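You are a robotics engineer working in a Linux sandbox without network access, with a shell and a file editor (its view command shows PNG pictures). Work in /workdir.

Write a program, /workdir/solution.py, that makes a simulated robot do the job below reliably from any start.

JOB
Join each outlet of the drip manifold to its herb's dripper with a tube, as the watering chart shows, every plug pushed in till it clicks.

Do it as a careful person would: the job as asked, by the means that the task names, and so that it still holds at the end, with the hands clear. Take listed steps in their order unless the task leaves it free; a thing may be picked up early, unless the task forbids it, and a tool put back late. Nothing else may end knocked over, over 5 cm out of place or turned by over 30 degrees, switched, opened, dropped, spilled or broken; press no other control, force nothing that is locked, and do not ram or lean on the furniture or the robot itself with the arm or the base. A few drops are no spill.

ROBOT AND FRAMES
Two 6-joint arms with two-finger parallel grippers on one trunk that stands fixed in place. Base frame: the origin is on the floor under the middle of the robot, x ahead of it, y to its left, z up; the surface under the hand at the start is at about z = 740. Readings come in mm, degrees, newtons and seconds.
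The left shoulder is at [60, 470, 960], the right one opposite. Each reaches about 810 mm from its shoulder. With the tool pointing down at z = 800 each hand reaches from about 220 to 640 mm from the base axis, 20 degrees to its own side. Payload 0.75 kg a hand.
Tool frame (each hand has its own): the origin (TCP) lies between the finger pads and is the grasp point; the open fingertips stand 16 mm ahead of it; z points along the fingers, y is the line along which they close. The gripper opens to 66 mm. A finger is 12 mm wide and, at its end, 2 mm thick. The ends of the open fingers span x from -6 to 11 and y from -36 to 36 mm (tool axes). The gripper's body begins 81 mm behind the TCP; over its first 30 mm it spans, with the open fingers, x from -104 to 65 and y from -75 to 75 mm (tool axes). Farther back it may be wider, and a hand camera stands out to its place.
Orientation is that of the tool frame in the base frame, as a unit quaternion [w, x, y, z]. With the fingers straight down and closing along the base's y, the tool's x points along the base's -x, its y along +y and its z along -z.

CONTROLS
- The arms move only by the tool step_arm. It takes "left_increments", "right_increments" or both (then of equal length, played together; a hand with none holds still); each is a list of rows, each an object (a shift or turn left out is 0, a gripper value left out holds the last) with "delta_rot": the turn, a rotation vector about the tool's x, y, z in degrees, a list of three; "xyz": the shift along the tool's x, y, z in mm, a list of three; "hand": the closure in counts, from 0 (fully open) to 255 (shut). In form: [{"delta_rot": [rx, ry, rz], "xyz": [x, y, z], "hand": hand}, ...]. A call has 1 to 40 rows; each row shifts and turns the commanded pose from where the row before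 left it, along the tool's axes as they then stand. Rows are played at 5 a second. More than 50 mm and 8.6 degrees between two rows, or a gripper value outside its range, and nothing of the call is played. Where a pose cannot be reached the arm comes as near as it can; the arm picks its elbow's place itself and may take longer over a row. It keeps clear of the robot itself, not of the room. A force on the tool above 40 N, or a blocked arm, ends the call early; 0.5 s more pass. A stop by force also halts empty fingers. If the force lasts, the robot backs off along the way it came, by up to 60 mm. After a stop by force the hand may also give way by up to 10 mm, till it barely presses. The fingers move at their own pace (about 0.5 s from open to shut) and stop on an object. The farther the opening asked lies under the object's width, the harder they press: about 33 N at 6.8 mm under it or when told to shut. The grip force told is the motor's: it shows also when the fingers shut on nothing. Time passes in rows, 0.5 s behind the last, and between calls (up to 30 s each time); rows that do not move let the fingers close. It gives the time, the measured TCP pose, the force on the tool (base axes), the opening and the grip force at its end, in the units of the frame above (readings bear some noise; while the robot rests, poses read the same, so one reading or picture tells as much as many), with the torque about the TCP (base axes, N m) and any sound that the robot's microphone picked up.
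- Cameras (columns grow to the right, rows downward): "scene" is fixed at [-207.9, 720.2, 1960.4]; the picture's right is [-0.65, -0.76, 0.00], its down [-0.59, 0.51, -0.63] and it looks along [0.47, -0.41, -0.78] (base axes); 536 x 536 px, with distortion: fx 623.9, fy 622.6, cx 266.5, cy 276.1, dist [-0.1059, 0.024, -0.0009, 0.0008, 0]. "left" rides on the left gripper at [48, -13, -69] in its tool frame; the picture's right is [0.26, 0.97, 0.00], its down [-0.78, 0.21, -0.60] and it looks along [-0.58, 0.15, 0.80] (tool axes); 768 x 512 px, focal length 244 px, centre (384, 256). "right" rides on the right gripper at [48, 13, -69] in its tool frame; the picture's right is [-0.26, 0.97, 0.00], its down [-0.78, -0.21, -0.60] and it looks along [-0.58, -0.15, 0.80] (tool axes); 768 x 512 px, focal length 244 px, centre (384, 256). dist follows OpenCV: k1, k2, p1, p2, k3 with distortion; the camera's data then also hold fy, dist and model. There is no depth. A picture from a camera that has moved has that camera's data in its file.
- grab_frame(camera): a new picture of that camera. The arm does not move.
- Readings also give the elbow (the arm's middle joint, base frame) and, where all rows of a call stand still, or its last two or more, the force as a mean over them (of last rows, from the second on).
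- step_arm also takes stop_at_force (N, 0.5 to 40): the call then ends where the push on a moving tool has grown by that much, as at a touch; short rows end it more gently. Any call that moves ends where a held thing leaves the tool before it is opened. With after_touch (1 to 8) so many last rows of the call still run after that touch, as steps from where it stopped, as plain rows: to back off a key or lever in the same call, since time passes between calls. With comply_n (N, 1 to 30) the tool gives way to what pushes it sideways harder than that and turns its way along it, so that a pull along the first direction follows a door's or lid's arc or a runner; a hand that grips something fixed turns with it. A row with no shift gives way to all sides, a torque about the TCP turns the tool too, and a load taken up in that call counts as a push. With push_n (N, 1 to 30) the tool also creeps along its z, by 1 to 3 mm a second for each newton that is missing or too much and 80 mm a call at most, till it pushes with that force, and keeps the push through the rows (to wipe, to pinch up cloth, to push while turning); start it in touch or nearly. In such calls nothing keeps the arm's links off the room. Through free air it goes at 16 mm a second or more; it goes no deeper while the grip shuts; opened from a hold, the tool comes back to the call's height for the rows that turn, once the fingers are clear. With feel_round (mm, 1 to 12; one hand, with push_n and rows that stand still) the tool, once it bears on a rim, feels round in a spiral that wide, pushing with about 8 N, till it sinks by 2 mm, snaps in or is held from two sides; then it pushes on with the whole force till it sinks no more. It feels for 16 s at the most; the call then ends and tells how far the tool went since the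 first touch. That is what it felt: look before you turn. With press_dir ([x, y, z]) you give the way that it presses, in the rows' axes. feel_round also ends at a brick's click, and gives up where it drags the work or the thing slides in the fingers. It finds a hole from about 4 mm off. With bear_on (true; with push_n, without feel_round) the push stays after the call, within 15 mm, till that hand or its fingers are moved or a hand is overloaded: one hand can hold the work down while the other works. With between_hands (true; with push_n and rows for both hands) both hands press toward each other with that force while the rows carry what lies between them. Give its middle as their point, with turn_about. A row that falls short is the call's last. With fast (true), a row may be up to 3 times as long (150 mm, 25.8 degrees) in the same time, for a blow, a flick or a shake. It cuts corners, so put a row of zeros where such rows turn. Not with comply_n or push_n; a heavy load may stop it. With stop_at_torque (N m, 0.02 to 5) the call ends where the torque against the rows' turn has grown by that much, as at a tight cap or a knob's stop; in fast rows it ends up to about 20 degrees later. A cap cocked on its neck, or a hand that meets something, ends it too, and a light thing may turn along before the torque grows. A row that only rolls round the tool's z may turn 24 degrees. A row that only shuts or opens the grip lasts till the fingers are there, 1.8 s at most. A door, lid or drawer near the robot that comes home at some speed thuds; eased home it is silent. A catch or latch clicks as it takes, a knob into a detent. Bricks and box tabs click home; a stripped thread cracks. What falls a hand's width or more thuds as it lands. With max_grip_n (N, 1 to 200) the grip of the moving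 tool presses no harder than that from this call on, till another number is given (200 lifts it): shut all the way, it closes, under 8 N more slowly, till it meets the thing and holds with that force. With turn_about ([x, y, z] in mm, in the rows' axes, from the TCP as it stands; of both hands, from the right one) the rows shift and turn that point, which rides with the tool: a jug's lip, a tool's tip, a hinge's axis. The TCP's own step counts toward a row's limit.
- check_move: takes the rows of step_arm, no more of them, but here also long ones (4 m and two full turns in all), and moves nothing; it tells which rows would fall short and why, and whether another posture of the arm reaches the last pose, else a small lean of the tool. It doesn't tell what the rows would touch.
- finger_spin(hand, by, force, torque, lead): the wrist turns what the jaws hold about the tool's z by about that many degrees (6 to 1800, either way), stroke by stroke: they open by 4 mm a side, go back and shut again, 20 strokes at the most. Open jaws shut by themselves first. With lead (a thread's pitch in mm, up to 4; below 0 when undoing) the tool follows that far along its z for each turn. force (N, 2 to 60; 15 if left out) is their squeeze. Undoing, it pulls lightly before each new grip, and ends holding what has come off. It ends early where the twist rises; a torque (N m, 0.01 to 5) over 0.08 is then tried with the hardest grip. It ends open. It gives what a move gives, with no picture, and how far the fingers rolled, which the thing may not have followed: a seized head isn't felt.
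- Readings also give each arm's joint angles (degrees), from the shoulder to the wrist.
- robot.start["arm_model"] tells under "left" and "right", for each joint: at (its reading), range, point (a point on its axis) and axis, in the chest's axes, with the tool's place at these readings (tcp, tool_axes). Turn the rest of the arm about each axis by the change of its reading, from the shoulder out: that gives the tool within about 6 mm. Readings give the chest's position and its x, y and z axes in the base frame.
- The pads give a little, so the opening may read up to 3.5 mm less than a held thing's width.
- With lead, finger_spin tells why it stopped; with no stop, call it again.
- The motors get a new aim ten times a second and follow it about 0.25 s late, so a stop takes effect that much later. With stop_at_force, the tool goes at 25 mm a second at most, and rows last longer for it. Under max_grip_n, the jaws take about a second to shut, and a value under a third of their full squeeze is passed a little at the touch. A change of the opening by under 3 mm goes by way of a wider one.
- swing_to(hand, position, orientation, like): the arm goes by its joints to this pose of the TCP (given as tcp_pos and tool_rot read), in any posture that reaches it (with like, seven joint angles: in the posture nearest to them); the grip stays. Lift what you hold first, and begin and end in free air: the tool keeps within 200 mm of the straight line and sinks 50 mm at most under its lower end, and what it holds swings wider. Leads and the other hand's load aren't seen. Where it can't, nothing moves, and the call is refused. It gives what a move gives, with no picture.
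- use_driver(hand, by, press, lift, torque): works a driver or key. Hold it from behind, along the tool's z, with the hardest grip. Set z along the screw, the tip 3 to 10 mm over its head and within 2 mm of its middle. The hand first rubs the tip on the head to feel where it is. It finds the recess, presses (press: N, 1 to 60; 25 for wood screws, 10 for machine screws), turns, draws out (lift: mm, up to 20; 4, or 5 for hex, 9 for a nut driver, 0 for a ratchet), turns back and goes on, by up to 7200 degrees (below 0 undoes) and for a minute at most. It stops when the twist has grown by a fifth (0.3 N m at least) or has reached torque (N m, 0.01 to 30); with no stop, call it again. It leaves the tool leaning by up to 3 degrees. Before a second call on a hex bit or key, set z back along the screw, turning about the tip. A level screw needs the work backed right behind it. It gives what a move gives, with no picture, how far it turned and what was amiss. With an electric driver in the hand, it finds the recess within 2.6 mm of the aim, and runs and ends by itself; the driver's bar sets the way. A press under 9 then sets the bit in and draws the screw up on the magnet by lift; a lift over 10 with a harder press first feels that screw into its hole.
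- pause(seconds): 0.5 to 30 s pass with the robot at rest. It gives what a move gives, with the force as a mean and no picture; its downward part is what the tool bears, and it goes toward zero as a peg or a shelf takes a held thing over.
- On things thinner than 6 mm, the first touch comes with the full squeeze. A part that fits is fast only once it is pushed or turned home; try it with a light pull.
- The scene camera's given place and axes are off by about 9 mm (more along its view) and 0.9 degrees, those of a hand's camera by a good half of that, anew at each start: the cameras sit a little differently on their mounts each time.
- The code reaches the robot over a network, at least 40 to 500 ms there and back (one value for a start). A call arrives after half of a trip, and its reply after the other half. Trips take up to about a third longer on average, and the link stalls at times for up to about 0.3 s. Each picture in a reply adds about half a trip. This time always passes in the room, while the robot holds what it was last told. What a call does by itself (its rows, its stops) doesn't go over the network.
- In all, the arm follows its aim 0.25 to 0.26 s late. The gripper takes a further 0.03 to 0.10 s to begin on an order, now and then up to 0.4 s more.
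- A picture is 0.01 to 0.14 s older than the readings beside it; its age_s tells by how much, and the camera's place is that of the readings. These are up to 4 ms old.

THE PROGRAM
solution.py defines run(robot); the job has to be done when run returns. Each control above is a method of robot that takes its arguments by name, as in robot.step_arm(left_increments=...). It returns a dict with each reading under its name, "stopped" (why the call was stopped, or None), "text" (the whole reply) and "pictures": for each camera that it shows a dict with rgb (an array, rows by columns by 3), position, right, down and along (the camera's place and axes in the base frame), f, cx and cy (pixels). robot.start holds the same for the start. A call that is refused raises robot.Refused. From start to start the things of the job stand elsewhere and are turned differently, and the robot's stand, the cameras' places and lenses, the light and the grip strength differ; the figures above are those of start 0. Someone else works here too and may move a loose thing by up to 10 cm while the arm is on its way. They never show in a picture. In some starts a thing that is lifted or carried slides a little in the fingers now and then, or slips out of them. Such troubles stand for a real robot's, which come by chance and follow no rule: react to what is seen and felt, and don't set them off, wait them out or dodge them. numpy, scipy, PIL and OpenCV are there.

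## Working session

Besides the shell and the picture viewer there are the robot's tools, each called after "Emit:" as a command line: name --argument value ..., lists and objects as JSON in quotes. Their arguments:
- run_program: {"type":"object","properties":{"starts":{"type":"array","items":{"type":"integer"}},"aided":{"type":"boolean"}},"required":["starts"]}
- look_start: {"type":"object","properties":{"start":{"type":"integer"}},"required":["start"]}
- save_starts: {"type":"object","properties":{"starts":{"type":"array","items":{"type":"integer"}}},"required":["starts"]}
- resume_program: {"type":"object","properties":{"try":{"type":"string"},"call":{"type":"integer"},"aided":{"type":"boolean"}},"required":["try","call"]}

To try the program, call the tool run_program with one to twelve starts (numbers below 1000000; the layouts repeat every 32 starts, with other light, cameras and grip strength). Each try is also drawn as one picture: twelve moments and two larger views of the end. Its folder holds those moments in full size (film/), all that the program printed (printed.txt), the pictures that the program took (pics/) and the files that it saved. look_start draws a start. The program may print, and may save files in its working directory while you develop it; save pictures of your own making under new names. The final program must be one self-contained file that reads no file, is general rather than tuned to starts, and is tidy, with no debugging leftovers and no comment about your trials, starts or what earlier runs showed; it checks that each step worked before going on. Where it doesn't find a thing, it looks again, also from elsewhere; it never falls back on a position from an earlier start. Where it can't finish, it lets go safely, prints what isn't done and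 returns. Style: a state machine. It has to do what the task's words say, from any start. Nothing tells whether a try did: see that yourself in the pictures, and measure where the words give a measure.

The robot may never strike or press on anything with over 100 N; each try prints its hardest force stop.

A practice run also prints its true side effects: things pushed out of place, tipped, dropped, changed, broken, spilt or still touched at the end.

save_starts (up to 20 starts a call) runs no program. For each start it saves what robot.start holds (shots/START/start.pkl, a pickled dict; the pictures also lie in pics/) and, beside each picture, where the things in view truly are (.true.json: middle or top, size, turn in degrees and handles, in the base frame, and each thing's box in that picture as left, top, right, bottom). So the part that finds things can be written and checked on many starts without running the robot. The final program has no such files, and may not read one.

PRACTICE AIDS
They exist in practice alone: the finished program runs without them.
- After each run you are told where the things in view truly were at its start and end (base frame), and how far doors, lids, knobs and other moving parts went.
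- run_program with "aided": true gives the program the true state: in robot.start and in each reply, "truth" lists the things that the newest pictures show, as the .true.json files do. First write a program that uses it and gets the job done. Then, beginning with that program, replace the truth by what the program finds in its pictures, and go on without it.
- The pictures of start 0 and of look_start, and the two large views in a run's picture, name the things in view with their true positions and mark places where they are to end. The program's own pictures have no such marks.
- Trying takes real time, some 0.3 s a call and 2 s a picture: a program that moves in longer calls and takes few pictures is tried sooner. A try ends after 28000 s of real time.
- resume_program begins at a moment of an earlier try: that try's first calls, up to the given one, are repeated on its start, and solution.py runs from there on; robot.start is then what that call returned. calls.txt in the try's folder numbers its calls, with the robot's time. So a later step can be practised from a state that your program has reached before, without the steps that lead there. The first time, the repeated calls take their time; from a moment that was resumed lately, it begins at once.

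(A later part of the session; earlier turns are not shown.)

```bash
cd /workdir/dev; cat ed.py; echo ------; cat mk.sh; echo ------; cat e10.py; wc -l src/*.py
```

```text
def sub(f,a,b):
    f='/workdir/dev/src/'+f; s=open(f).read(); assert s.count(a)==1,(f,a,s.count(a)); open(f,'w').write(s.replace(a,b))
def cut(f,a,b,new):
    """replace from the start of a up to the start of b (None: the end)"""
    f='/workdir/dev/src/'+f; s=open(f).read(); assert s.count(a)==1,(f,a,s.count(a)); i=s.index(a); j=len(s) if b is None else s.index(b,i+1); open(f,'w').write(s[:i]+new+s[j:])
------
#!/bin/bash
# mk.sh [final | RUN CALL]
cd /workdir
if [ "$1" = final ]; then cat dev/src/[a-y]_*.py > solution.py
else cat dev/src/[a-z]_*.py > solution.py; [ -n "$1" ] && sed -i "s/^RESUME = None/RESUME = ('$1', $2)/" solution.py; fi
python -m py_compile solution.py && wc -l solution.py
------
exec(open('ed.py').read())
# ---- arm
sub('b_arm','LEAST_WRIST_BEND, MOST_WRIST_ROLL = 14.0, 145.0','LEAST_ELBOW_BEND, LEAST_WRIST_BEND, MOST_WRIST_ROLL = 38.0, 14.0, 145.0')
sub('b_arm','''        """Whether the wrist also has room to move on from this pose."""
        joints = self.solution(position, axes)
        return joints is not None and joints[4] > LEAST_WRIST_BEND and abs(joints[3]) < MOST_WRIST_ROLL
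''','''        """Whether the elbow and the wrist also have room to move on from this pose."""
        joints = self.solution(position, axes)
        return (joints is not None and joints[2] > LEAST_ELBOW_BEND and joints[4] > LEAST_WRIST_BEND
                and abs(joints[3]) < MOST_WRIST_ROLL)
''')
sub('b_arm','''    def reaches(self, position, axes):
        return self.solution(position, axes) is not None

''','')
sub('b_arm','''    def relax(self):''','''    def sinking(self):
        """How the tool shifts for each mm that the shoulder alone lowers it."""
        shift = self.jacobian(self.joints)[:3, 1]
        return shift / -shift[2]

    def bear_down(self, rest, depth, wiggle=0.0):
        """Aims the tool this far under its place at the joint readings rest, or above it if negative.

        Only the shoulder is led on. That way the soft arm bears straight down, with about a newton
        for each mm that it is held back. A wiggle of the other large joints frees what sticks.
        """
        aim = rest.copy()
        aim[1] += np.sign(depth) * DEAD_BAND[1] - depth / self.jacobian(rest)[2, 1]
        way = list(np.linspace(self.aim, aim, int(abs(aim[1] - self.aim[1]) / 0.4) + 2))
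        if wiggle:
            way += [aim + wiggle * np.array([x, 0, y, 0, 0, 0]) for x, y, _ in map(heading, range(0, 720, 60))]
        self.aim = aim
        play({self: self.rows_through(way + [aim])})

    def relax(self):''')
# ---- hand model, picks
sub('g_tubes','''((-111, -38, -135), (-35, 38, -81)),
              ((35, -37, -108), (74, 37, -54))''','''((-108, -28, -135), (-35, 28, -81)),
              ((35, -30, -100), (68, 30, -55))''')
sub('g_tubes','''    down, above = pick.pose(0), pick.viewing_pose(90)
    return (arm.reaches_easily(*down) and arm.reaches(*above) and arm.reaches(*pick.pose(40))
            and obstacles.clearance(np.vstack([hand_points(down, pick.opening), hand_points(above, FULL_OPENING)])) > 6)
''','''    down, above = pick.pose(-3), pick.viewing_pose(90)
    if not all(arm.reaches_easily(*pose) for pose in (down, pick.pose(40))):
        return False
    return obstacles.clearance(np.vstack([hand_points(down, pick.opening), hand_points(above, FULL_OPENING)])) > 4
''')
sub('g_tubes','product((-8, 0, 8), (-8, 0, 8), (0,))','product((-16, -8, 0, 8, 16), (-16, -8, 0, 8, 16), (0,))')
# ---- rows: one range of pitches
sub('d_sockets','''the best first; pitches bound its pitch, and finger_room is how far it may open
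    there. taken''','''the best first, and finger_room is how far it may open there.
    taken''')
sub('d_sockets','    pitches: tuple\n','')
sub('d_sockets','(25, 78), 27.0','27.0'); sub('d_sockets','(30, 63), 36.0','36.0')
# ---- seeing a plug before other orange
sub('e_plugs','''    plugs = []
    for pixels in orange_spots(picture, 60, (0.39, 0.6)):''','''    guesses = [expected]
    for pixels in orange_spots(picture, 60, (0.39, 0.6)):''')
cut('e_plugs','''        if norm(guess.middle - expected.middle) < reach + 0.25 * distance:''','''def sight_plug''','''        if norm(guess.middle - expected.middle) < reach + 0.25 * distance:
            guesses.append(guess)
    plugs = [fit_plug(guess, [picture], lambda plug: 6 * (plug.axis - expected.axis)) for guess in guesses]
    return sorted((plug for plug in plugs if plug.quality > 0.42 and norm(plug.middle - expected.middle) < reach),
                  key=lambda plug: norm(plug.middle - expected.middle) / reach - 3 * plug.quality)


''')
# ---- poses
sub('k_poses','''GRIP_PITCHES, TUBE_PITCH, TAKING_OPENING = (57, 50, 65, 44, 72), 85, 44.0''','''GRIP_PITCHES, TUBE_PITCH, TAKING_OPENING = (47, 53, 59, 65, 71), 85, 44.0''')
sub('k_poses','''STEM_TIP = PLUG_LENGTH / 2 + STEM_LENGTH
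''','''STEM_TIP, HOVER = PLUG_LENGTH / 2 + STEM_LENGTH, 2.5
PECKS = ((0, 0, 0), (0, 0, 0), (1.6, 0, 0), (-1.6, 0, 0), (0, 1.6, 0), (0, -1.6, 0))
PUSHES = ((14, 0), (20, 0), (26, 0), (26, 0.8), (34, 0.8))
''')
sub('k_poses','if row.pitches[0] < grip.pitch < row.pitches[1] and lowest','if 28 < grip.pitch < 78 and lowest')
cut('k_poses','def set_stem_on','@@END@@','''def hover_over(arm, point, azimuth):
    """Brings the stem's tip to rest where the shoulder can lower it onto this point.

    The joints move in small jerks, so that can take several tries.
    """
    for height, tolerance in ((11, 0), (6, 0), *((HOVER, miss) for miss in (1, 1, 1.2, 1.2, 1.5, 1.5, 2.5))):
        slope = arm.sinking() * [1, 1, 0]
        arm.move(pose_over(arm, point - (HOVER + 0.5) * slope, azimuth, height), step=6)
        tip = stem_tip(arm) - point
        if norm((tip + (tip[2] + 0.5) * slope)[:2]) < tolerance:
            return
    raise Setback("the plug does not come to rest over its socket")


def touch_down(arm, point, azimuth):
    """Sets the stem lightly on this point; gives the joint readings and the height that it came from."""
    hover_over(arm, point, azimuth)
    rest, height = arm.joints.copy(), stem_tip(arm)[2] - point[2]
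    arm.bear_down(rest, height + 6)
    return rest, height


def push_home(arm, top, azimuth):
    """Taps on the socket till the stem sinks into its hole, then pushes ever harder till the plug clicks."""
    arm.clicked = False
    for peck in PECKS:
        rest, height = touch_down(arm, top + about_z(azimuth) @ peck, azimuth)
        if stem_tip(arm)[2] < top[2] - 2:
            break
        arm.relax()
    for depth, wiggle in PUSHES:
        tip = stem_tip(arm) - top
        if not arm.clicked and norm(tip[:2]) < 6 and -14 < tip[2] < -2:
            arm.bear_down(rest, height + depth, wiggle)
    arm.relax()
    if not arm.clicked:
        arm.load.quality = 0
        pull_up(arm)
        raise Setback("the plug has not clicked")


def pull_up(arm):
    """Draws the held plug up out of its socket, pulling ever harder; tells whether it has come."""
    rest, level = arm.joints.copy(), arm.position[2]
    for depth, wiggle in ((14, 0), (18, 0.8), (26, 0.8)):
        arm.bear_down(rest, -depth, wiggle)
        if arm.position[2] > level + 11:
            arm.move((arm.position + 15 * UP, arm.axes), step=10)
            return True
    arm.relax()
    return False
''')
# ---- job
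sub('m_job','''HANGINGS = ((75, 0), (60, -20), (90, 15), (45, -35))
''','''HANGINGS = ((75, 0), (60, -20), (90, 15), (45, -35))
APPROACHES = ((70, 25), (35, 80), (90, 45), (10, 55))
''')
sub('m_job','    LOCATE = auto()\n','    LOCATE = auto()\n    UNPLUG = auto()\n')
cut('m_job','''    @property
    def open_ends''','''    @property
    def half_done''','''    @property
    def ends(self):
        """Hand, row and number for each of the tube's sockets, in the order of work."""
        dripper = self.links[self.outlet]
        return ((self.right if dripper >= self.split else self.left, self.drippers, dripper),
                (self.left, self.outlets, self.outlet))

    @property
    def open_ends(self):
        return [(arm, row, number) for arm, row, number in self.ends if number not in row.taken]

''')
sub('m_job','''        if not self.loaded:
            return State.FETCH
''','''        if not self.loaded:
            return State.UNPLUG if self.half_done else State.FETCH
''')
sub('m_job','for pitch in (50, 60))','for pitch in (57, 67))')
cut('m_job','''        """What speaks against a pick''','''    def best_pick''','''        """What speaks against a pick beyond its own cost: extra steps, failures there, a long reach."""
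        suited = self.suits(arm, pick.load(pick.pose(0)), pick.by_plug)
        failures = sum(norm(pick.point - point) < 20 for point in self.failed_picks)
        return 2 * (not suited) + 2.5 * failures + max(pick.point[0] - 400, 0) / 400

''')
sub('m_job','''                     if pick.cost < np.inf and can_pick(picture.arm, pick, obstacles)), None)''','''                     if can_pick(picture.arm, pick, obstacles)), None)''')
cut('m_job','''        helper = self.inserter.partner
        places''','''            park(arm.partner)
            arm.open_to(FULL_OPENING)
            arm.move(arm.eased(*view_pose(view, variant''','''        places = [(arm, view) for arm in (self.inserter.partner, self.inserter)
                  for view in TABLE_VIEWS[arm.side] + MIDDLE_VIEWS[arm.side]]
        found = []
        for looks, (arm, view) in enumerate(places):
''')
sub('m_job','((90, 60), (30, 12))','((90, 60), (30, 22))')
cut('m_job','''        lift = [pick.pose(40)''','''        self.require_hold(arm)
        self.failed_picks.pop()''','''        arm.move(pick.pose(40), arm.eased(*shifted(pick.pose(0), [-20, 0, 200])),
                 inward_pose(arm, (330, pick.point[1], 1170), 25, 10 if pick.by_plug else 30), step=30)
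''')
sub('m_job','for plug in plugs if plug.quality > 0.6]','for plug in plugs\n                      if plug.quality > 0.7 and plug.axis[2] < -0.65]')
cut('m_job','''        azimuths = -arm.sign * FACING_AZIMUTHS
        if self.half_done and giver.by_plug''','''            arm.open_to(FULL_OPENING)
            plug = self.hanging_plug''','''        ahead, aside = (85, 70) if self.half_done else variant(APPROACHES, self.repeats)
        azimuths, sides = (-arm.sign * (azimuth + LEEWAY) for azimuth in (ahead, aside))
        if self.half_done and giver.by_plug:
            take_tube(arm, giver.load.carried_by(*giver.pose), azimuths)
        else:
''')
sub('m_job','-giver.sign * FACING_AZIMUTHS','-giver.sign * (85 + LEEWAY)')
sub('k_poses','FACING_AZIMUTHS = np.array([85, 77, 93, 68, 102])','LEEWAY = np.array([0, -8, 8, -17, 17])')
sub('m_job','''                grips = [grip for grip in map(plug_grip, GRIP_PITCHES) if self.suits(arm, grip, True)]
''','''                best = 58 if self.half_done else 70 if self.repeats else 64
                grips = map(plug_grip, sorted(GRIP_PITCHES, key=lambda pitch: abs(pitch - best)))
                grips = [grip for grip in grips if self.suits(arm, grip, True)]
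''')
sub('m_job','''    def way_to_socket(self):
        """Places from the front of the table to near the next socket, round the tubes that are plugged in."""
        arm, row, number = self.open_ends[0]
''','''    def way_to_socket(self, arm, row, number):
        """Places from the front of the table to near a socket, round the tubes that are plugged in."""
''')
sub('m_job','self.lead_through(self.way_to_socket()[::-1], azimuth_of(self.inserter.axes[:, 2]), 45)','''way = self.way_to_socket(*self.open_ends[0])
            self.lead_through(way[::-1], azimuth_of(self.inserter.axes[:, 2]), 45)''')
sub('m_job','''        arm, row, _ = self.open_ends[0]
        azimuth, way = self.inserting_azimuth(), self.way_to_socket()''','''        arm, row, number = self.open_ends[0]
        azimuth, way = self.inserting_azimuth(), self.way_to_socket(arm, row, number)''')
sub('m_job','''    def park_empty_hands(self):''','''    def unplug(self):
        """The loose end of a half-plugged tube may lie out of reach, so the tube is taken by its other plug."""
        arm, row, number = next(end for end in self.ends if end not in self.open_ends)
        seated = Plug(row.sockets()[number] + SEAT_HEIGHT * UP, -UP)
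        grip = plug_grip(variant((59, 53, 65, 47), self.repeats))
        azimuth = approach(arm, grip, row, number)
        if azimuth is None:
            raise Setback(f"the {arm.side} hand does not get at {row.name} {number + 1}")
        park(arm.partner)
        arm.open_to(row.finger_room)
        way = self.way_to_socket(arm, row, number)[:-1] + [seated.middle + rise * UP - back * heading(azimuth)
                                                           for rise, back in ((50, 75), (12, 40))]
        arm.move(*(arm.eased(*upright(grip, place, azimuth, 45 if place[2] > 850 + 60 else None)) for place in way), step=25)
        seen = sight_plug(arm, seated, 25)[1]
        seated.middle[:2] = seen.middle[:2]
        arm.settle(*upright(grip, seated.middle, azimuth), tolerance=2, step=10)
        expected = seated.seen_from(*arm.pose).between_pads()
        arm.open_to(0)
        arm.relax()
        arm.load, arm.by_plug = replace(expected, quality=0), True
        if not (arm.holds and pull_up(arm) and arm.holds):
            arm.load = None
            raise Setback("the plug does not come out")
        row.taken.discard(number)
        arm.move(*(arm.eased(*upright(grip, seated.middle + rise * UP - back * heading(azimuth), azimuth, pitch))
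                   for rise, back, pitch in ((150, 10, 50), (330, 60, 35))), step=20)
        self.require_hold(arm)
        arm.load = plug_in_hand(arm.look(), arm.load)
        self.repeats = 0
        return self.next_step()

    def park_empty_hands(self):''')
    86 src/a_head.py
   245 src/b_arm.py
   148 src/c_picture.py
   180 src/d_sockets.py
   285 src/e_plugs.py
   106 src/f_chart.py
   186 src/g_tubes.py
    79 src/h_rows.py
   210 src/k_poses.py
   476 src/m_job.py
    97 src/z_dev.py
  2098 total
```

```bash
cd /workdir/dev/src; cat a_head.py b_arm.py
```

```text
"""Joins each outlet of the drip manifold to its herb's dripper, as the chart shows.

The hands share the work on a tube. One picks it up at one end and lets the other plug hang,
where the second hand takes it. That plug goes into the dripper while the other end is held
up; then the left hand pushes the other plug into the outlet.

Lengths are in mm, angles in degrees, forces in newtons; places are in the base frame.
"""
from dataclasses import dataclass, field, replace
from enum import Enum, auto
from itertools import combinations, product

import cv2
import numpy as np
from scipy.optimize import least_squares, linear_sum_assignment, minimize
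from scipy.spatial.distance import cdist
from scipy.spatial.transform import Rotation

TABLE_Z = 740.0
UP = np.array([0.0, 0.0, 1.0])


class Setback(Exception):
    """A step did not have the result that it should have had."""


class Tangle(Setback):
    """A hand has more than one tube."""


class Moved(Setback):
    """A socket is not where it was."""


# ---------------------------------------------------------------------------------- geometry

def unit(vector):
    vector = np.asarray(vector, float)
    return vector / np.linalg.norm(vector, axis=-1, keepdims=True)


def norm(vector):
    return float(np.linalg.norm(vector))


def turn(rotation_vector):
    return cv2.Rodrigues(np.radians(np.asarray(rotation_vector, float)))[0]


def turn_of(matrix):
    return np.degrees(Rotation.from_matrix(matrix).as_rotvec())


def about_y(angle):
    c, s = np.cos(np.radians(angle)), np.sin(np.radians(angle))
    return np.array([[c, 0, s], [0, 1, 0], [-s, 0, c]])


def about_z(angle):
    c, s = np.cos(np.radians(angle)), np.sin(np.radians(angle))
    return np.array([[c, -s, 0], [s, c, 0], [0, 0, 1]])


def heading(azimuth):
    return about_z(azimuth)[:, 0]


def azimuth_of(vector):
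    return float(np.degrees(np.arctan2(vector[1], vector[0])))


def angle_between(a, b):
    return float(np.degrees(np.arccos(np.clip(unit(a) @ unit(b), -1, 1))))


def aligning(a, b):
    """The smallest rotation that takes direction a to direction b."""
    axis = np.cross(a, b)
    return turn(axis / max(norm(axis), 1e-9) * angle_between(a, b))


def pointing(azimuth, pitch):
    """Tool axes: the fingers are raised by pitch from straight down, the camera below them."""
    return about_z(azimuth) @ about_y(-pitch) @ np.diag([-1.0, 1.0, -1.0])


# -------------------------------------------------------------------------------------- arms

UPPER_ARM, ELBOW_OFFSET, FOREARM, HAND = 305.9, 11.31, 300.0, 199.8
JOINT_LOW = np.array([-170, -100, 5, -165, 5, -167.0])
JOINT_HIGH = np.array([170, 67, 170, 165, 119, 167.0])
DEAD_BAND = np.array([0.27, 0.66, 0.38, 0.15, 0.15, 0.15])
FINGER_TIP, PAD_MIDDLE, FULL_OPENING = 16.0, 2.5, 66.0
LEAST_WRIST_BEND, MOST_WRIST_ROLL = 14.0, 145.0
TUBE_OPENING, PLUG_OPENING = (1.2, 6.0), (10.0, 14.5)


class Arm:
    """One arm with its hand and camera.

    joints is what the motors read, offsets what they are off by, and aim what they were last
    told; position and axes are the best knowledge of the true tool pose. load is the pose, in
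    the tool frame, of the plug that is held: by itself (by_plug) or by the tube behind it.
    """

    def __init__(self, robot, side):
        self.robot, self.side, self.partner = robot, side, None
        self.sign = 1 if side == "left" else -1
        self.shoulder = np.array([60.0, 470.0 * self.sign, 960.0])
        self.offsets = np.zeros(6)
        self.tool_shift = np.zeros(3)
        self.colour_gains = np.ones(3, np.float32)
        self.load, self.by_plug, self.clicked = None, False, False
        position, axes = self.take_readings(robot.start)
        self.aim = self.joints.copy()
        camera = robot.start["pictures"][side]
        self.told_mount = (axes.T @ (np.array(camera["position"]) - position),
                           axes.T @ camera_axes(camera))
        self.mount = self.told_mount

    def forward(self, joints):
        waist = about_z(joints[0])
        forearm = waist @ about_y(joints[1] + joints[2])
        axes = forearm @ about_z(joints[3]) @ about_y(joints[4]) @ about_z(joints[5])
        elbow = self.shoulder + UPPER_ARM * (waist @ about_y(joints[1] + ELBOW_OFFSET))[:, 2]
        return elbow + FOREARM * forearm[:, 2] + HAND * axes[:, 2], axes

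    def true_pose(self, joints):
        position, axes = self.forward(joints + self.offsets)
        return position + axes @ self.tool_shift, axes

    def solution(self, position, axes):
        """The joint readings at which the tool truly has this pose, or None.

        The wrist is always bent the same way, since the arm cannot be led through its straight posture.
        """
        wrist = position - axes @ (self.tool_shift + [0, 0, HAND]) - self.shoulder
        span = norm(wrist)
        if not 150 < span < UPPER_ARM + FOREARM - 4:
            return None
        lean = np.degrees(np.arctan2(np.hypot(wrist[0], wrist[1]), wrist[2]))
        upper, fore = (np.degrees(np.arccos((a * a + span * span - b * b) / (2 * a * span)))
                       for a, b in ((UPPER_ARM, FOREARM), (FOREARM, UPPER_ARM)))
        rest = (about_z(azimuth_of(wrist)) @ about_y(lean + fore)).T @ axes
        joints = np.array([azimuth_of(wrist), lean - upper - ELBOW_OFFSET, upper + fore + ELBOW_OFFSET,
                           azimuth_of(rest[:, 2]), angle_between(rest[:, 2], UP),
                           azimuth_of([-rest[2, 0], rest[2, 1]])]) - self.offsets
        return joints if (joints > JOINT_LOW).all() and (joints < JOINT_HIGH).all() else None

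    def reaches(self, position, axes):
        return self.solution(position, axes) is not None

    def reaches_easily(self, position, axes):
        """Whether the wrist also has room to move on from this pose."""
        joints = self.solution(position, axes)
        return joints is not None and joints[4] > LEAST_WRIST_BEND and abs(joints[3]) < MOST_WRIST_ROLL

    def eased(self, position, axes):
        """The nearest pose in easy reach: with the fingers lowered or raised, or nearer the shoulder."""
        level, inward = unit(np.cross(UP, position - self.shoulder)), unit(self.shoulder - position)
        for dip, back in sorted(product((0, 8, 16, 24, 32, 45, -10, -20), range(0, 121, 15)),
                                key=lambda change: abs(change[0]) + change[1]):
            pose = position + back * inward, turn(dip * level) @ axes
            if self.reaches_easily(*pose):
                return pose
        raise Setback(f"the {self.side} arm does not get near {np.round(position)}")

    def route(self, start, position, axes):
        """Joint readings that lead to this pose: the wrist turns evenly, the tool's point goes straight."""
        goal, first = self.solution(position, axes), self.true_pose(start)[0]
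        if goal is None:
            raise Setback(f"the {self.side} arm does not reach {np.round(position)}")
        count = int(max(norm(position - first) / 70, np.abs(goal - start).max() / 25)) + 1
        way = []
        for share in np.arange(1, count) / count:
            joints = start + share * (goal - start)
            for _ in range(3):
                rates = self.jacobian(joints)[:3, :3]
                miss = first + share * (position - first) - self.true_pose(joints)[0]
                joints[:3] += np.linalg.solve(rates.T @ rates + 0.3 * np.eye(3), rates.T @ miss)
            way.append(np.clip(joints, JOINT_LOW, JOINT_HIGH))
        return way + [goal]

    def jacobian(self, joints):
        """Shift and turn of the tool for a degree of each joint."""
        position, axes = self.forward(joints)
        columns = []
        for step in 0.01 * np.eye(6):
            moved, turned = self.forward(joints + step)
            spin = turned @ axes.T
            columns.append(np.r_[moved - position,
                                 np.degrees([spin[2, 1], spin[0, 2], spin[1, 0]])])
        return np.array(columns).T / 0.01

    def _matched(self, joints, position, axes):
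        """The coarse joint readings, trimmed to agree with the finer pose reading."""
        model_position, model_axes = self.forward(joints)
        miss = np.r_[position - model_position, turn_of(axes @ model_axes.T)]
        weight = np.array([5, 5, 5, 12, 12, 12.0])
        system = np.vstack([self.jacobian(joints) * weight[:, None], 3 * np.eye(6)])
        return joints + np.linalg.lstsq(system, np.r_[miss * weight, np.zeros(6)], rcond=None)[0]

    def take_readings(self, reply):
        w, x, y, z = reply[self.side + "_tool_rot"]
        axes = Rotation.from_quat([x, y, z, w]).as_matrix()
        position = np.array(reply[self.side + "_tcp_pos"], float)
        joints = np.delete(np.array(reply[self.side + "_joint angles"], float), 2)
        joints *= [self.sign * -1, 1, 1, self.sign * -1, 1, self.sign * -1]
        self.joints = self._matched(joints, position, axes)
        self.opening = float(reply[self.side + "_gripper_width"])
        return position, axes

    @property
    def position(self):
        return self.true_pose(self.joints)[0]

    @property
    def axes(self):
        return self.true_pose(self.joints)[1]

    @property
    def pose(self):
        return self.true_pose(self.joints)

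    def look(self):
        camera = self.robot.grab_frame(camera=self.side)["pictures"][self.side]
        axes = camera_axes(camera) @ self.told_mount[1].T
        position = np.array(camera["position"]) - axes @ self.told_mount[0]
        self.joints = self._matched(self.joints, position, axes)
        return Picture(self, camera)

    def rows_through(self, way):
        poses = [self.forward(joints) for joints in way]
        return [{"xyz": (axes.T @ (next_position - position)).tolist(),
                 "delta_rot": turn_of(axes.T @ next_axes).tolist()}
                for (position, axes), (next_position, next_axes) in zip(poses, poses[1:])]

    def row_counts(self, way, step):
        """How many rows it takes to get to each point of the way."""
        counts, pieces = [0], 4
        for start, goal in zip(way, way[1:]):
            sizes = [max(norm(row["xyz"]) / step, norm(row["delta_rot"]) / 6.5)
                     for row in self.rows_through(np.linspace(start, goal, pieces + 1))]
            counts.append(counts[-1] + max(pieces * max(sizes), np.abs(goal - start).max() / 10, 0.01))
        return counts

    def move(self, *poses, **options):
        return travel(*({self: pose} for pose in poses), **options)

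    def settle(self, position, axes, tolerance, step=15):
        """Moves to a pose and makes up for what friction leaves over; gives the miss that remains."""
        for _ in range(4):
            self.move((position, axes), step=step)
            miss = norm((self.position - position) * [1, 1, 0.6])
            if miss < tolerance:
                break
        return miss

    def relax(self):
        """Stops pressing on what the hand touches."""
        play({self: self.rows_through([self.aim, self.joints])})
        self.aim = self.joints.copy()

    def open_to(self, opening):
        self.load = None
        play({self: [{"hand": round(255 * (1 - opening / FULL_OPENING))}]})

    def rest(self, seconds):
        reply = self.robot.pause(seconds=seconds)
        self.take_readings(reply)
        self.partner.take_readings(reply)

    @property
    def holds(self):
        """Whether the fingers are still as far apart as the load needs."""
        low, high = PLUG_OPENING if self.by_plug else TUBE_OPENING
        return self.load is not None and low < self.opening < high


def play(rows, **options):
    """Plays rows on one or both arms; a stop leaves the aims where the arms are."""
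    first_arm = next(iter(rows))
    for first in range(0, max(map(len, rows.values())), 40):
        reply = first_arm.robot.step_arm(**{arm.side + "_increments": own[first:first + 40]
                                            for arm, own in rows.items()}, **options)
        first_arm.take_readings(reply)
        first_arm.partner.take_readings(reply)
        first_arm.clicked |= "snap" in str(reply.get("heard"))
        if reply["stopped"]:
            for arm in rows:
                arm.aim = arm.joints.copy()
            break
    return reply


def travel(*legs, step=40, touching=False, **options):
    """Moves through the legs, each of which gives a tool pose for the arms that move in it.

    Each joint is aimed beyond its goal by what friction holds it back. What it misses all the
    same corrects the aim, unless the hand is meant to end up touching something.
    """
    arms = {arm for leg in legs for arm in leg}
    aims = {arm: arm.aim for arm in arms}
    goals = {arm: arm.joints for arm in arms}
    gains = {arm: np.zeros(6) for arm in arms}
    rows = {arm: [] for arm in arms}
    for leg in legs:
        ways = {arm: [aims[arm]] for arm in arms}
        for arm, pose in leg.items():
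            for joints in arm.route(goals[arm], *pose):
                goals[arm], change = joints, joints - goals[arm]
                aims[arm] = np.where(np.abs(change) > 0.1, joints + DEAD_BAND * np.sign(change), aims[arm])
                gains[arm] = np.maximum(gains[arm], np.interp(np.abs(change), (0.1, 0.11, 5), (0, 0.7, 1)))
                ways[arm].append(aims[arm])
        counts = {arm: arm.row_counts(ways[arm], step) for arm in arms}
        total = int(max(own[-1] for own in counts.values())) + 1
        for arm in arms:
            moments = np.linspace(0, counts[arm][-1], total + 1)
            rows[arm] += arm.rows_through(np.transpose([np.interp(moments, counts[arm], joint)
                                                        for joint in np.transpose(ways[arm])]))
    for arm in arms:
        arm.aim = aims[arm]
    reply = play(rows, **options)
    if reply["stopped"] and not touching:
        raise Setback(f"a move was stopped: {reply['stopped']}")
    if not touching:
        for arm in arms:
            arm.aim = arm.aim + gains[arm] * (arm.joints - goals[arm])
    return reply
```

```bash
cd /workdir/dev/src; cat c_picture.py d_sockets.py
```

```text
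# ---------------------------------------------------------------------------------- pictures

TABLE_SHADE = (1.0, 0.95, 0.895)


def camera_axes(camera):
    left, _, right = np.linalg.svd(np.array([camera["right"], camera["down"], camera["along"]]).T)
    return left @ right


def sample(image, pixels):
    """Bilinear samples of the image at an array of (column, row) pairs."""
    flat = np.asarray(pixels, np.float32).reshape(-1, 2)
    padded = np.zeros((-(-len(flat) // 512) * 512, 2), np.float32)
    padded[:len(flat)] = flat
    values = cv2.remap(image, padded.reshape(-1, 512, 2), None, cv2.INTER_LINEAR,
                       borderMode=cv2.BORDER_REPLICATE)
    return values.reshape(len(padded), -1)[:len(flat)].reshape(pixels.shape[:-1] + image.shape[2:])


def ramp(value, low, high):
    return np.clip((value - low) / (high - low), 0, 1)


def balanced(rgb, gains):
    """The colours with these gains applied; what was overexposed stays so."""
    return np.minimum(rgb * np.maximum(gains, ramp(rgb, 0, 252)), 255)


def finger_outline(half_opening, side):
    """Tool-frame corners of a finger's end, each followed by a point up its edge."""
    return np.array([[7.7, 0, FINGER_TIP], [13.0, 11.3, -10], [-2.6, 0, FINGER_TIP],
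                     [-10.7, 1.9, -10]]) * [1, side, 1] + [0, side * half_opening, 0]


class Picture:
    """A hand camera's picture, with the joint readings at which it was taken."""

    def __init__(self, arm, camera):
        self.arm, self.joints, self.opening = arm, arm.joints.copy(), arm.opening
        self.rgb = balanced(np.asarray(camera["rgb"], np.float32), arm.colour_gains)
        self.focal, self.centre = float(camera["f"]), np.array([camera["cx"], camera["cy"]], float)
        self.size = np.array(self.rgb.shape[1::-1])
        self.place()

    def place(self):
        """Works out the camera's pose from the arm's present calibration."""
        self.tool_position, self.tool_axes = self.arm.true_pose(self.joints)
        self.position = self.tool_position + self.tool_axes @ self.arm.mount[0]
        self.axes = self.tool_axes @ self.arm.mount[1]

    def pixels(self, in_camera):
        return in_camera[..., :2] / np.maximum(in_camera[..., 2:], 1) * self.focal + self.centre

    def project(self, points):
        return self.pixels((points - self.position) @ self.axes)

    def ray(self, pixels):
        flat = (np.asarray(pixels, float) - self.centre) / self.focal
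        return unit(np.concatenate([flat, np.ones(flat.shape[:-1] + (1,))], -1) @ self.axes.T)

    def at_height(self, pixels, height):
        ray = self.ray(pixels)
        return self.position + ray * (height - self.position[2]) / np.minimum(ray[..., 2:], -1e-3)

    def finger_mask(self, sides=(1, -1)):
        """Where the hand's own fingers are in the picture."""
        mask = np.zeros(self.rgb.shape[:2], np.uint8)
        for side in sides:
            tip, outer, far_tip, inner = finger_outline(self.opening / 2, side)
            corners = np.array([tip, far_tip, tip + 2.3 * (outer - tip),
                                far_tip + 3.2 * (inner - far_tip),
                                tip + [12, side * 45, -60], tip + [0, side * 45, -85]])
            hull = cv2.convexHull(self.project(self.tool_position + corners @ self.tool_axes.T)
                                  .astype(np.float32))
            cv2.fillConvexPoly(mask, np.round(hull).astype(np.int32), 1)
        return mask

    def shows(self, pixels, sides=(1, -1), margin=2):
        inside = ((pixels > margin) & (pixels < self.size - 1 - margin)).all(-1)
        fingers = cv2.dilate(self.finger_mask(sides), np.ones((2 * margin + 1,) * 2, np.uint8))
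        return inside & (sample(fingers.astype(np.float32), pixels) < 0.5)

    def flatten(self, origin, across, down, columns, rows):
        """The picture of a plane, sampled from origin in steps across and down; and its mask."""
        grid = (origin + np.arange(columns)[None, :, None] * np.asarray(across, float)
                + np.arange(rows)[:, None, None] * np.asarray(down, float))
        pixels = self.project(grid)
        return sample(self.rgb, pixels), self.shows(pixels)


def calibrate_colours(arm, pictures):
    """Takes out the camera's colour cast, going by pictures that mostly show the table."""
    colours = np.vstack([picture.rgb[::4, ::4].reshape(-1, 3) for picture in pictures])
    lit = colours[((colours / arm.colour_gains).max(1) < 250)
                  & (colours.min(1) > 0.6 * np.percentile(colours.min(1), 75))]
    gains = (TABLE_SHADE / np.median(lit / lit[:, :1], 0)).astype(np.float32)
    arm.colour_gains = arm.colour_gains * gains
    for picture in pictures:
        picture.rgb = balanced(picture.rgb, gains)


def calibrate_mount(arm, pictures):
    """Finds the camera's place on the hand from the outline of the open finger ends.

    The fingers are the only part that is grey in all pictures; that gives their rough outline.
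    In the first two pictures they stand dark against the table, which gives the fine one.
    """
    warmest = np.max([cv2.GaussianBlur(picture.rgb[..., 0] - picture.rgb[..., 2], (0, 0), 1)
                      for picture in pictures], 0)
    coloured = np.clip(8 * warmest, 0, 200)
    brightest = np.max([picture.rgb.max(2) for picture in pictures[:2]], 0)
    project = pictures[0].pixels
    told_position, told_axes = arm.told_mount
    points, normals = [], []
    for side in (1, -1):
        corners = finger_outline(pictures[0].opening / 2, side)
        flat = project((corners - told_position) @ told_axes)
        for a, b, steps in ((0, 2, np.linspace(0.2, 0.8, 6)), (0, 1, np.linspace(0.15, 1, 10)),
                            (2, 3, np.linspace(0.1, 1, 10))):
            normal = unit(flat[b] - flat[a])[::-1] * [1, -1]
            normal *= np.sign((flat[a] - flat.mean(0)) @ normal)
            points.append(corners[a] + steps[:, None] * (corners[b] - corners[a]))
            normals.append(np.tile(normal, (len(steps), 1)))
    points, normals = np.vstack(points), np.vstack(normals)

    def outline(error):
        return project((points - told_position - error[:3]) @ (turn(error[3:]) @ told_axes))

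    shifts = np.stack(np.meshgrid(*[np.arange(-16.5, 17, 1.5)] * 3), -1).reshape(-1, 3)
    guesses = project((points - told_position - shifts[:, None]) @ told_axes)
    soft = cv2.GaussianBlur(coloured, (0, 0), 2)
    contrast = (sample(soft, guesses + 4 * normals) - sample(soft, guesses - 4 * normals)).mean(1)
    error = np.r_[shifts[contrast.argmax()], np.zeros(3)]
    for image, window in ((coloured, 5), (brightest, 4), (brightest, 2.5)):
        steps = np.arange(-window, window + 0.01, 0.25)
        scan = outline(error)[:, None] + steps[:, None] * normals[:, None]
        rise = sample(image, scan + normals[:, None]) - sample(image, scan - normals[:, None])
        edges, clear = scan[np.arange(len(scan)), rise.argmax(1)], rise.max(1) > 15
        fit = least_squares(lambda e: np.r_[2 * clear * ((outline(e) - edges) * normals).sum(1),
                                            e / [5, 5, 5, 0.35, 0.35, 0.35]], error, loss="soft_l1")
        error = fit.x
    if (clear & (np.abs(fit.fun[:len(clear)]) < 2)).mean() < 0.7:
        raise Setback(f"the {arm.side} finger ends do not stand out in the pictures")
    arm.mount = (told_position + error[:3], turn(error[3:]) @ told_axes)


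# ----------------------------------------------------------------------------------- sockets

SOCKET_RADIUS, HOLE_RADIUS = 9.0, 3.6
WORK_MIDDLE, WORK_REACH = (490.0, 70.0), (170.0, 340.0)


@dataclass(eq=False)
class Row:
    """Six sockets in a line, from left to right.

    bulk lists the boxes that make up what bears them: how far each goes ahead of the line and
    behind it, half its length, and its top. slants are the angles from square at which a hand
    may come, the best first; pitches bound its pitch, and finger_room is how far it may open
    there. taken holds the numbers of the plugged sockets.
    """
    name: str
    spacing: float
    height: float
    colour: object
    bulk: tuple
    slants: tuple
    pitches: tuple
    finger_room: float
    middle: np.ndarray = None
    azimuth: float = -90.0
    taken: set = field(default_factory=set)

    def sockets(self):
        steps = (np.arange(6) - 2.5) * self.spacing
        return np.r_[self.middle, self.height] + steps[:, None] * heading(self.azimuth)

    def lay_along(self, tops):
        self.middle, self.azimuth = tops.mean(0)[:2], azimuth_of(tops[-1] - tops[0])


def shades(rgb):
    """How far green lies under red, and blue under green, as shares of red."""
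    red = rgb[..., 0] + 12
    return (rgb[..., 0] - rgb[..., 1]) / red, (rgb[..., 1] - rgb[..., 2]) / red


def brass(rgb):
    redder, yellower = shades(rgb)
    return ramp(yellower, 0.15, 0.35) * ramp(redder, -0.04, 0.03) * ramp(redder, 0.4, 0.3)


def red(rgb):
    redder, yellower = shades(rgb)
    return ramp(redder, 0.2, 0.4) * ramp(yellower, 0.14, 0.07)


def outlet_row():
    return Row("outlet", 34.0, 789.0, brass, ((48, 28, 137, 775), (9, 9, 95, 820)),
               tuple(range(0, 61, 5)), (25, 78), 27.0)


def dripper_row():
    return Row("dripper", 72.0, 819.0, red, ((22, 80, 227, 803), (9, 9, 190, 850), (-20, 75, 210, 880)),
               (60, 65, 55, 70, 50, 45), (30, 63), 36.0)


def ring_score(image, shown, step):
    """For each place of a flattened picture, how well its edges follow circles around it."""
    image = cv2.GaussianBlur(image, (0, 0), 0.45 / step)
    across, down = (cv2.Sobel(image, cv2.CV_32F, *order, scale=1 / (8 * step))
                    for order in ((1, 0), (0, 1)))
    strength = (across ** 2 + down ** 2).sum(2) + 15 ** 2
    double_cos = (across ** 2 - down ** 2).sum(2) / strength * shown
    double_sin = 2 * (across * down).sum(2) / strength * shown
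    reach = int((SOCKET_RADIUS + 2) / step)
    y, x = np.mgrid[-reach:reach + 1, -reach:reach + 1] * step
    bands = [np.exp(-0.5 * ((np.hypot(x, y) - radius) / 0.6) ** 2)
             for radius in (HOLE_RADIUS, SOCKET_RADIUS)]
    kernel = sum(band / band.sum() for band in bands) / len(bands)
    twice = 2 * np.arctan2(y, x)
    return (cv2.filter2D(double_cos.astype(np.float32), -1, kernel * np.cos(twice))
            + cv2.filter2D(double_sin.astype(np.float32), -1, kernel * np.sin(twice)))


def find_sockets(picture, row, around, reach, step=1.0):
    """Tops of such sockets within reach (along x and y) of a place, the clearest first."""
    margin = SOCKET_RADIUS + 4
    columns, rows = (2 * int((r + margin) / step) + 1 for r in reach)
    origin = np.array([around[0] - columns // 2 * step, around[1] - rows // 2 * step, row.height])
    image, shown = picture.flatten(origin, [step, 0, 0], [0, step, 0], columns, rows)
    tinted = cv2.blur(row.colour(image) * shown.astype(np.float32), (int(26 / step) | 1,) * 2)
    score = ring_score(image, shown, step) * (tinted > 0.03)
    peaks = (score == cv2.dilate(score, np.ones((int(15 / step) | 1,) * 2))) & (score > 0.3)
    edge = int(margin / step)
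    found = []
    for y, x in np.argwhere(peaks[edge:-edge, edge:-edge]) + edge:
        trim = [(line[0] - line[2]) / (2 * (line[0] - 2 * line[1] + line[2]) - 1e-9)
                for line in (score[y, x - 1:x + 2], score[y - 1:y + 2, x])]
        found.append((float(score[y, x]), origin + step * np.array([x + trim[0], y + trim[1], 0])))
    return sorted(found, key=lambda hit: -hit[0])


def whole_row(pictures, row):
    """The clearest six tops that stand evenly spaced from left to right, or None."""
    hits = [hit for picture in pictures for hit in find_sockets(picture, row, WORK_MIDDLE, WORK_REACH)
            if hit[0] > 0.4]
    places = np.array([place for _, place in hits])
    best, best_score = None, 6 * 0.5
    for first in places:
        for last in places:
            span = last - first
            if abs(norm(span) / (5 * row.spacing) - 1) > 0.16 or span[1] > -0.6 * norm(span):
                continue
            gaps = np.linalg.norm(first + np.linspace(0, 1, 6)[:, None, None] * span - places, axis=2)
            score = sum(hits[i][0] for i in gaps.argmin(1))
            if gaps.min(1).max() < 0.28 * row.spacing and score > best_score:
                best, best_score = places[gaps.argmin(1)], score
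    return best


def sightings(picture, row, tolerance, step=0.7):
    """The row's sockets that are seen near their places, as pairs of number and pixel."""
    seen = []
    tops = row.sockets()
    for number in np.flatnonzero(picture.shows(picture.project(tops), margin=8)):
        if unit(picture.position - tops[number])[2] > 0.42:
            hits = find_sockets(picture, row, tops[number], (tolerance, tolerance), step)
            if hits and hits[0][0] > 0.45:
                seen.append((number, picture.project(hits[0][1])))
    return seen


def adjust(arms, rows, pictures, seen):
    """Fits the joints' offsets and the rows' poses to what was seen; gives the misses in px."""
    seen = [(picture, row, [n for n, _ in pairs], np.array([pixel for _, pixel in pairs]))
            for picture, row, pairs in seen if pairs]
    spread = np.tile([1.0, 0.3, 0.3, 2.5, 2.5, 2.5, 0.6, 0.6, 0.6], len(arms))

    def misses(values):
        for arm, own in zip(arms, values[:len(spread)].reshape(len(arms), -1)):
            arm.offsets, arm.tool_shift = own[:6].copy(), own[6:].copy()
        for row, own in zip(rows, values[len(spread):].reshape(-1, 3)):
            row.middle, row.azimuth = own[:2].copy(), own[2]
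        for picture in pictures:
            picture.place()
        return np.concatenate([(picture.project(row.sockets()[numbers]) - pixels).ravel()
                               for picture, row, numbers, pixels in seen])

    start = np.concatenate([np.r_[arm.offsets, arm.tool_shift] for arm in arms]
                           + [np.r_[row.middle, row.azimuth] for row in rows])
    fit = least_squares(lambda v: np.r_[misses(v), v[:len(spread)] / spread], start, loss="soft_l1")
    return np.linalg.norm(misses(fit.x).reshape(-1, 2), axis=1)


def calibrate_joints(arms, outlets, drippers, pictures):
    """Finds the rows, and the offsets of the joints with which all pictures agree on them.

    The outlets stand so close that only pictures of all six tell at first which is which.
    """
    seen = []
    for picture in pictures:
        picture.place()
        six = whole_row([picture], outlets)
        if six is not None:
            outlets.lay_along(six)
            seen.append((picture, outlets, list(enumerate(picture.project(six)))))
    if not seen:
        raise Setback("the outlets are not all in sight")
    adjust(arms, [outlets], pictures, seen)
    six = whole_row(pictures, drippers)
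    if six is None:
        raise Setback("the drippers are not all in sight")
    drippers.lay_along(six)
    for tolerance in (30, 30, 14, 8, 4):
        distinct = [row for row in (outlets, drippers) if row.spacing > 2 * tolerance]
        seen = ([entry for entry in seen if entry[1] not in distinct]
                + [(picture, row, sightings(picture, row, tolerance)) for picture in pictures for row in distinct])
        misses = adjust(arms, [outlets, drippers], pictures, seen)
    for arm in arms:
        if sum(len(pairs) for picture, _, pairs in seen if picture.arm is arm) < 14:
            raise Setback(f"the {arm.side} camera has seen too few sockets")
    if np.percentile(misses, 80) > 2.5:
        raise Setback("the pictures of the sockets disagree")
```

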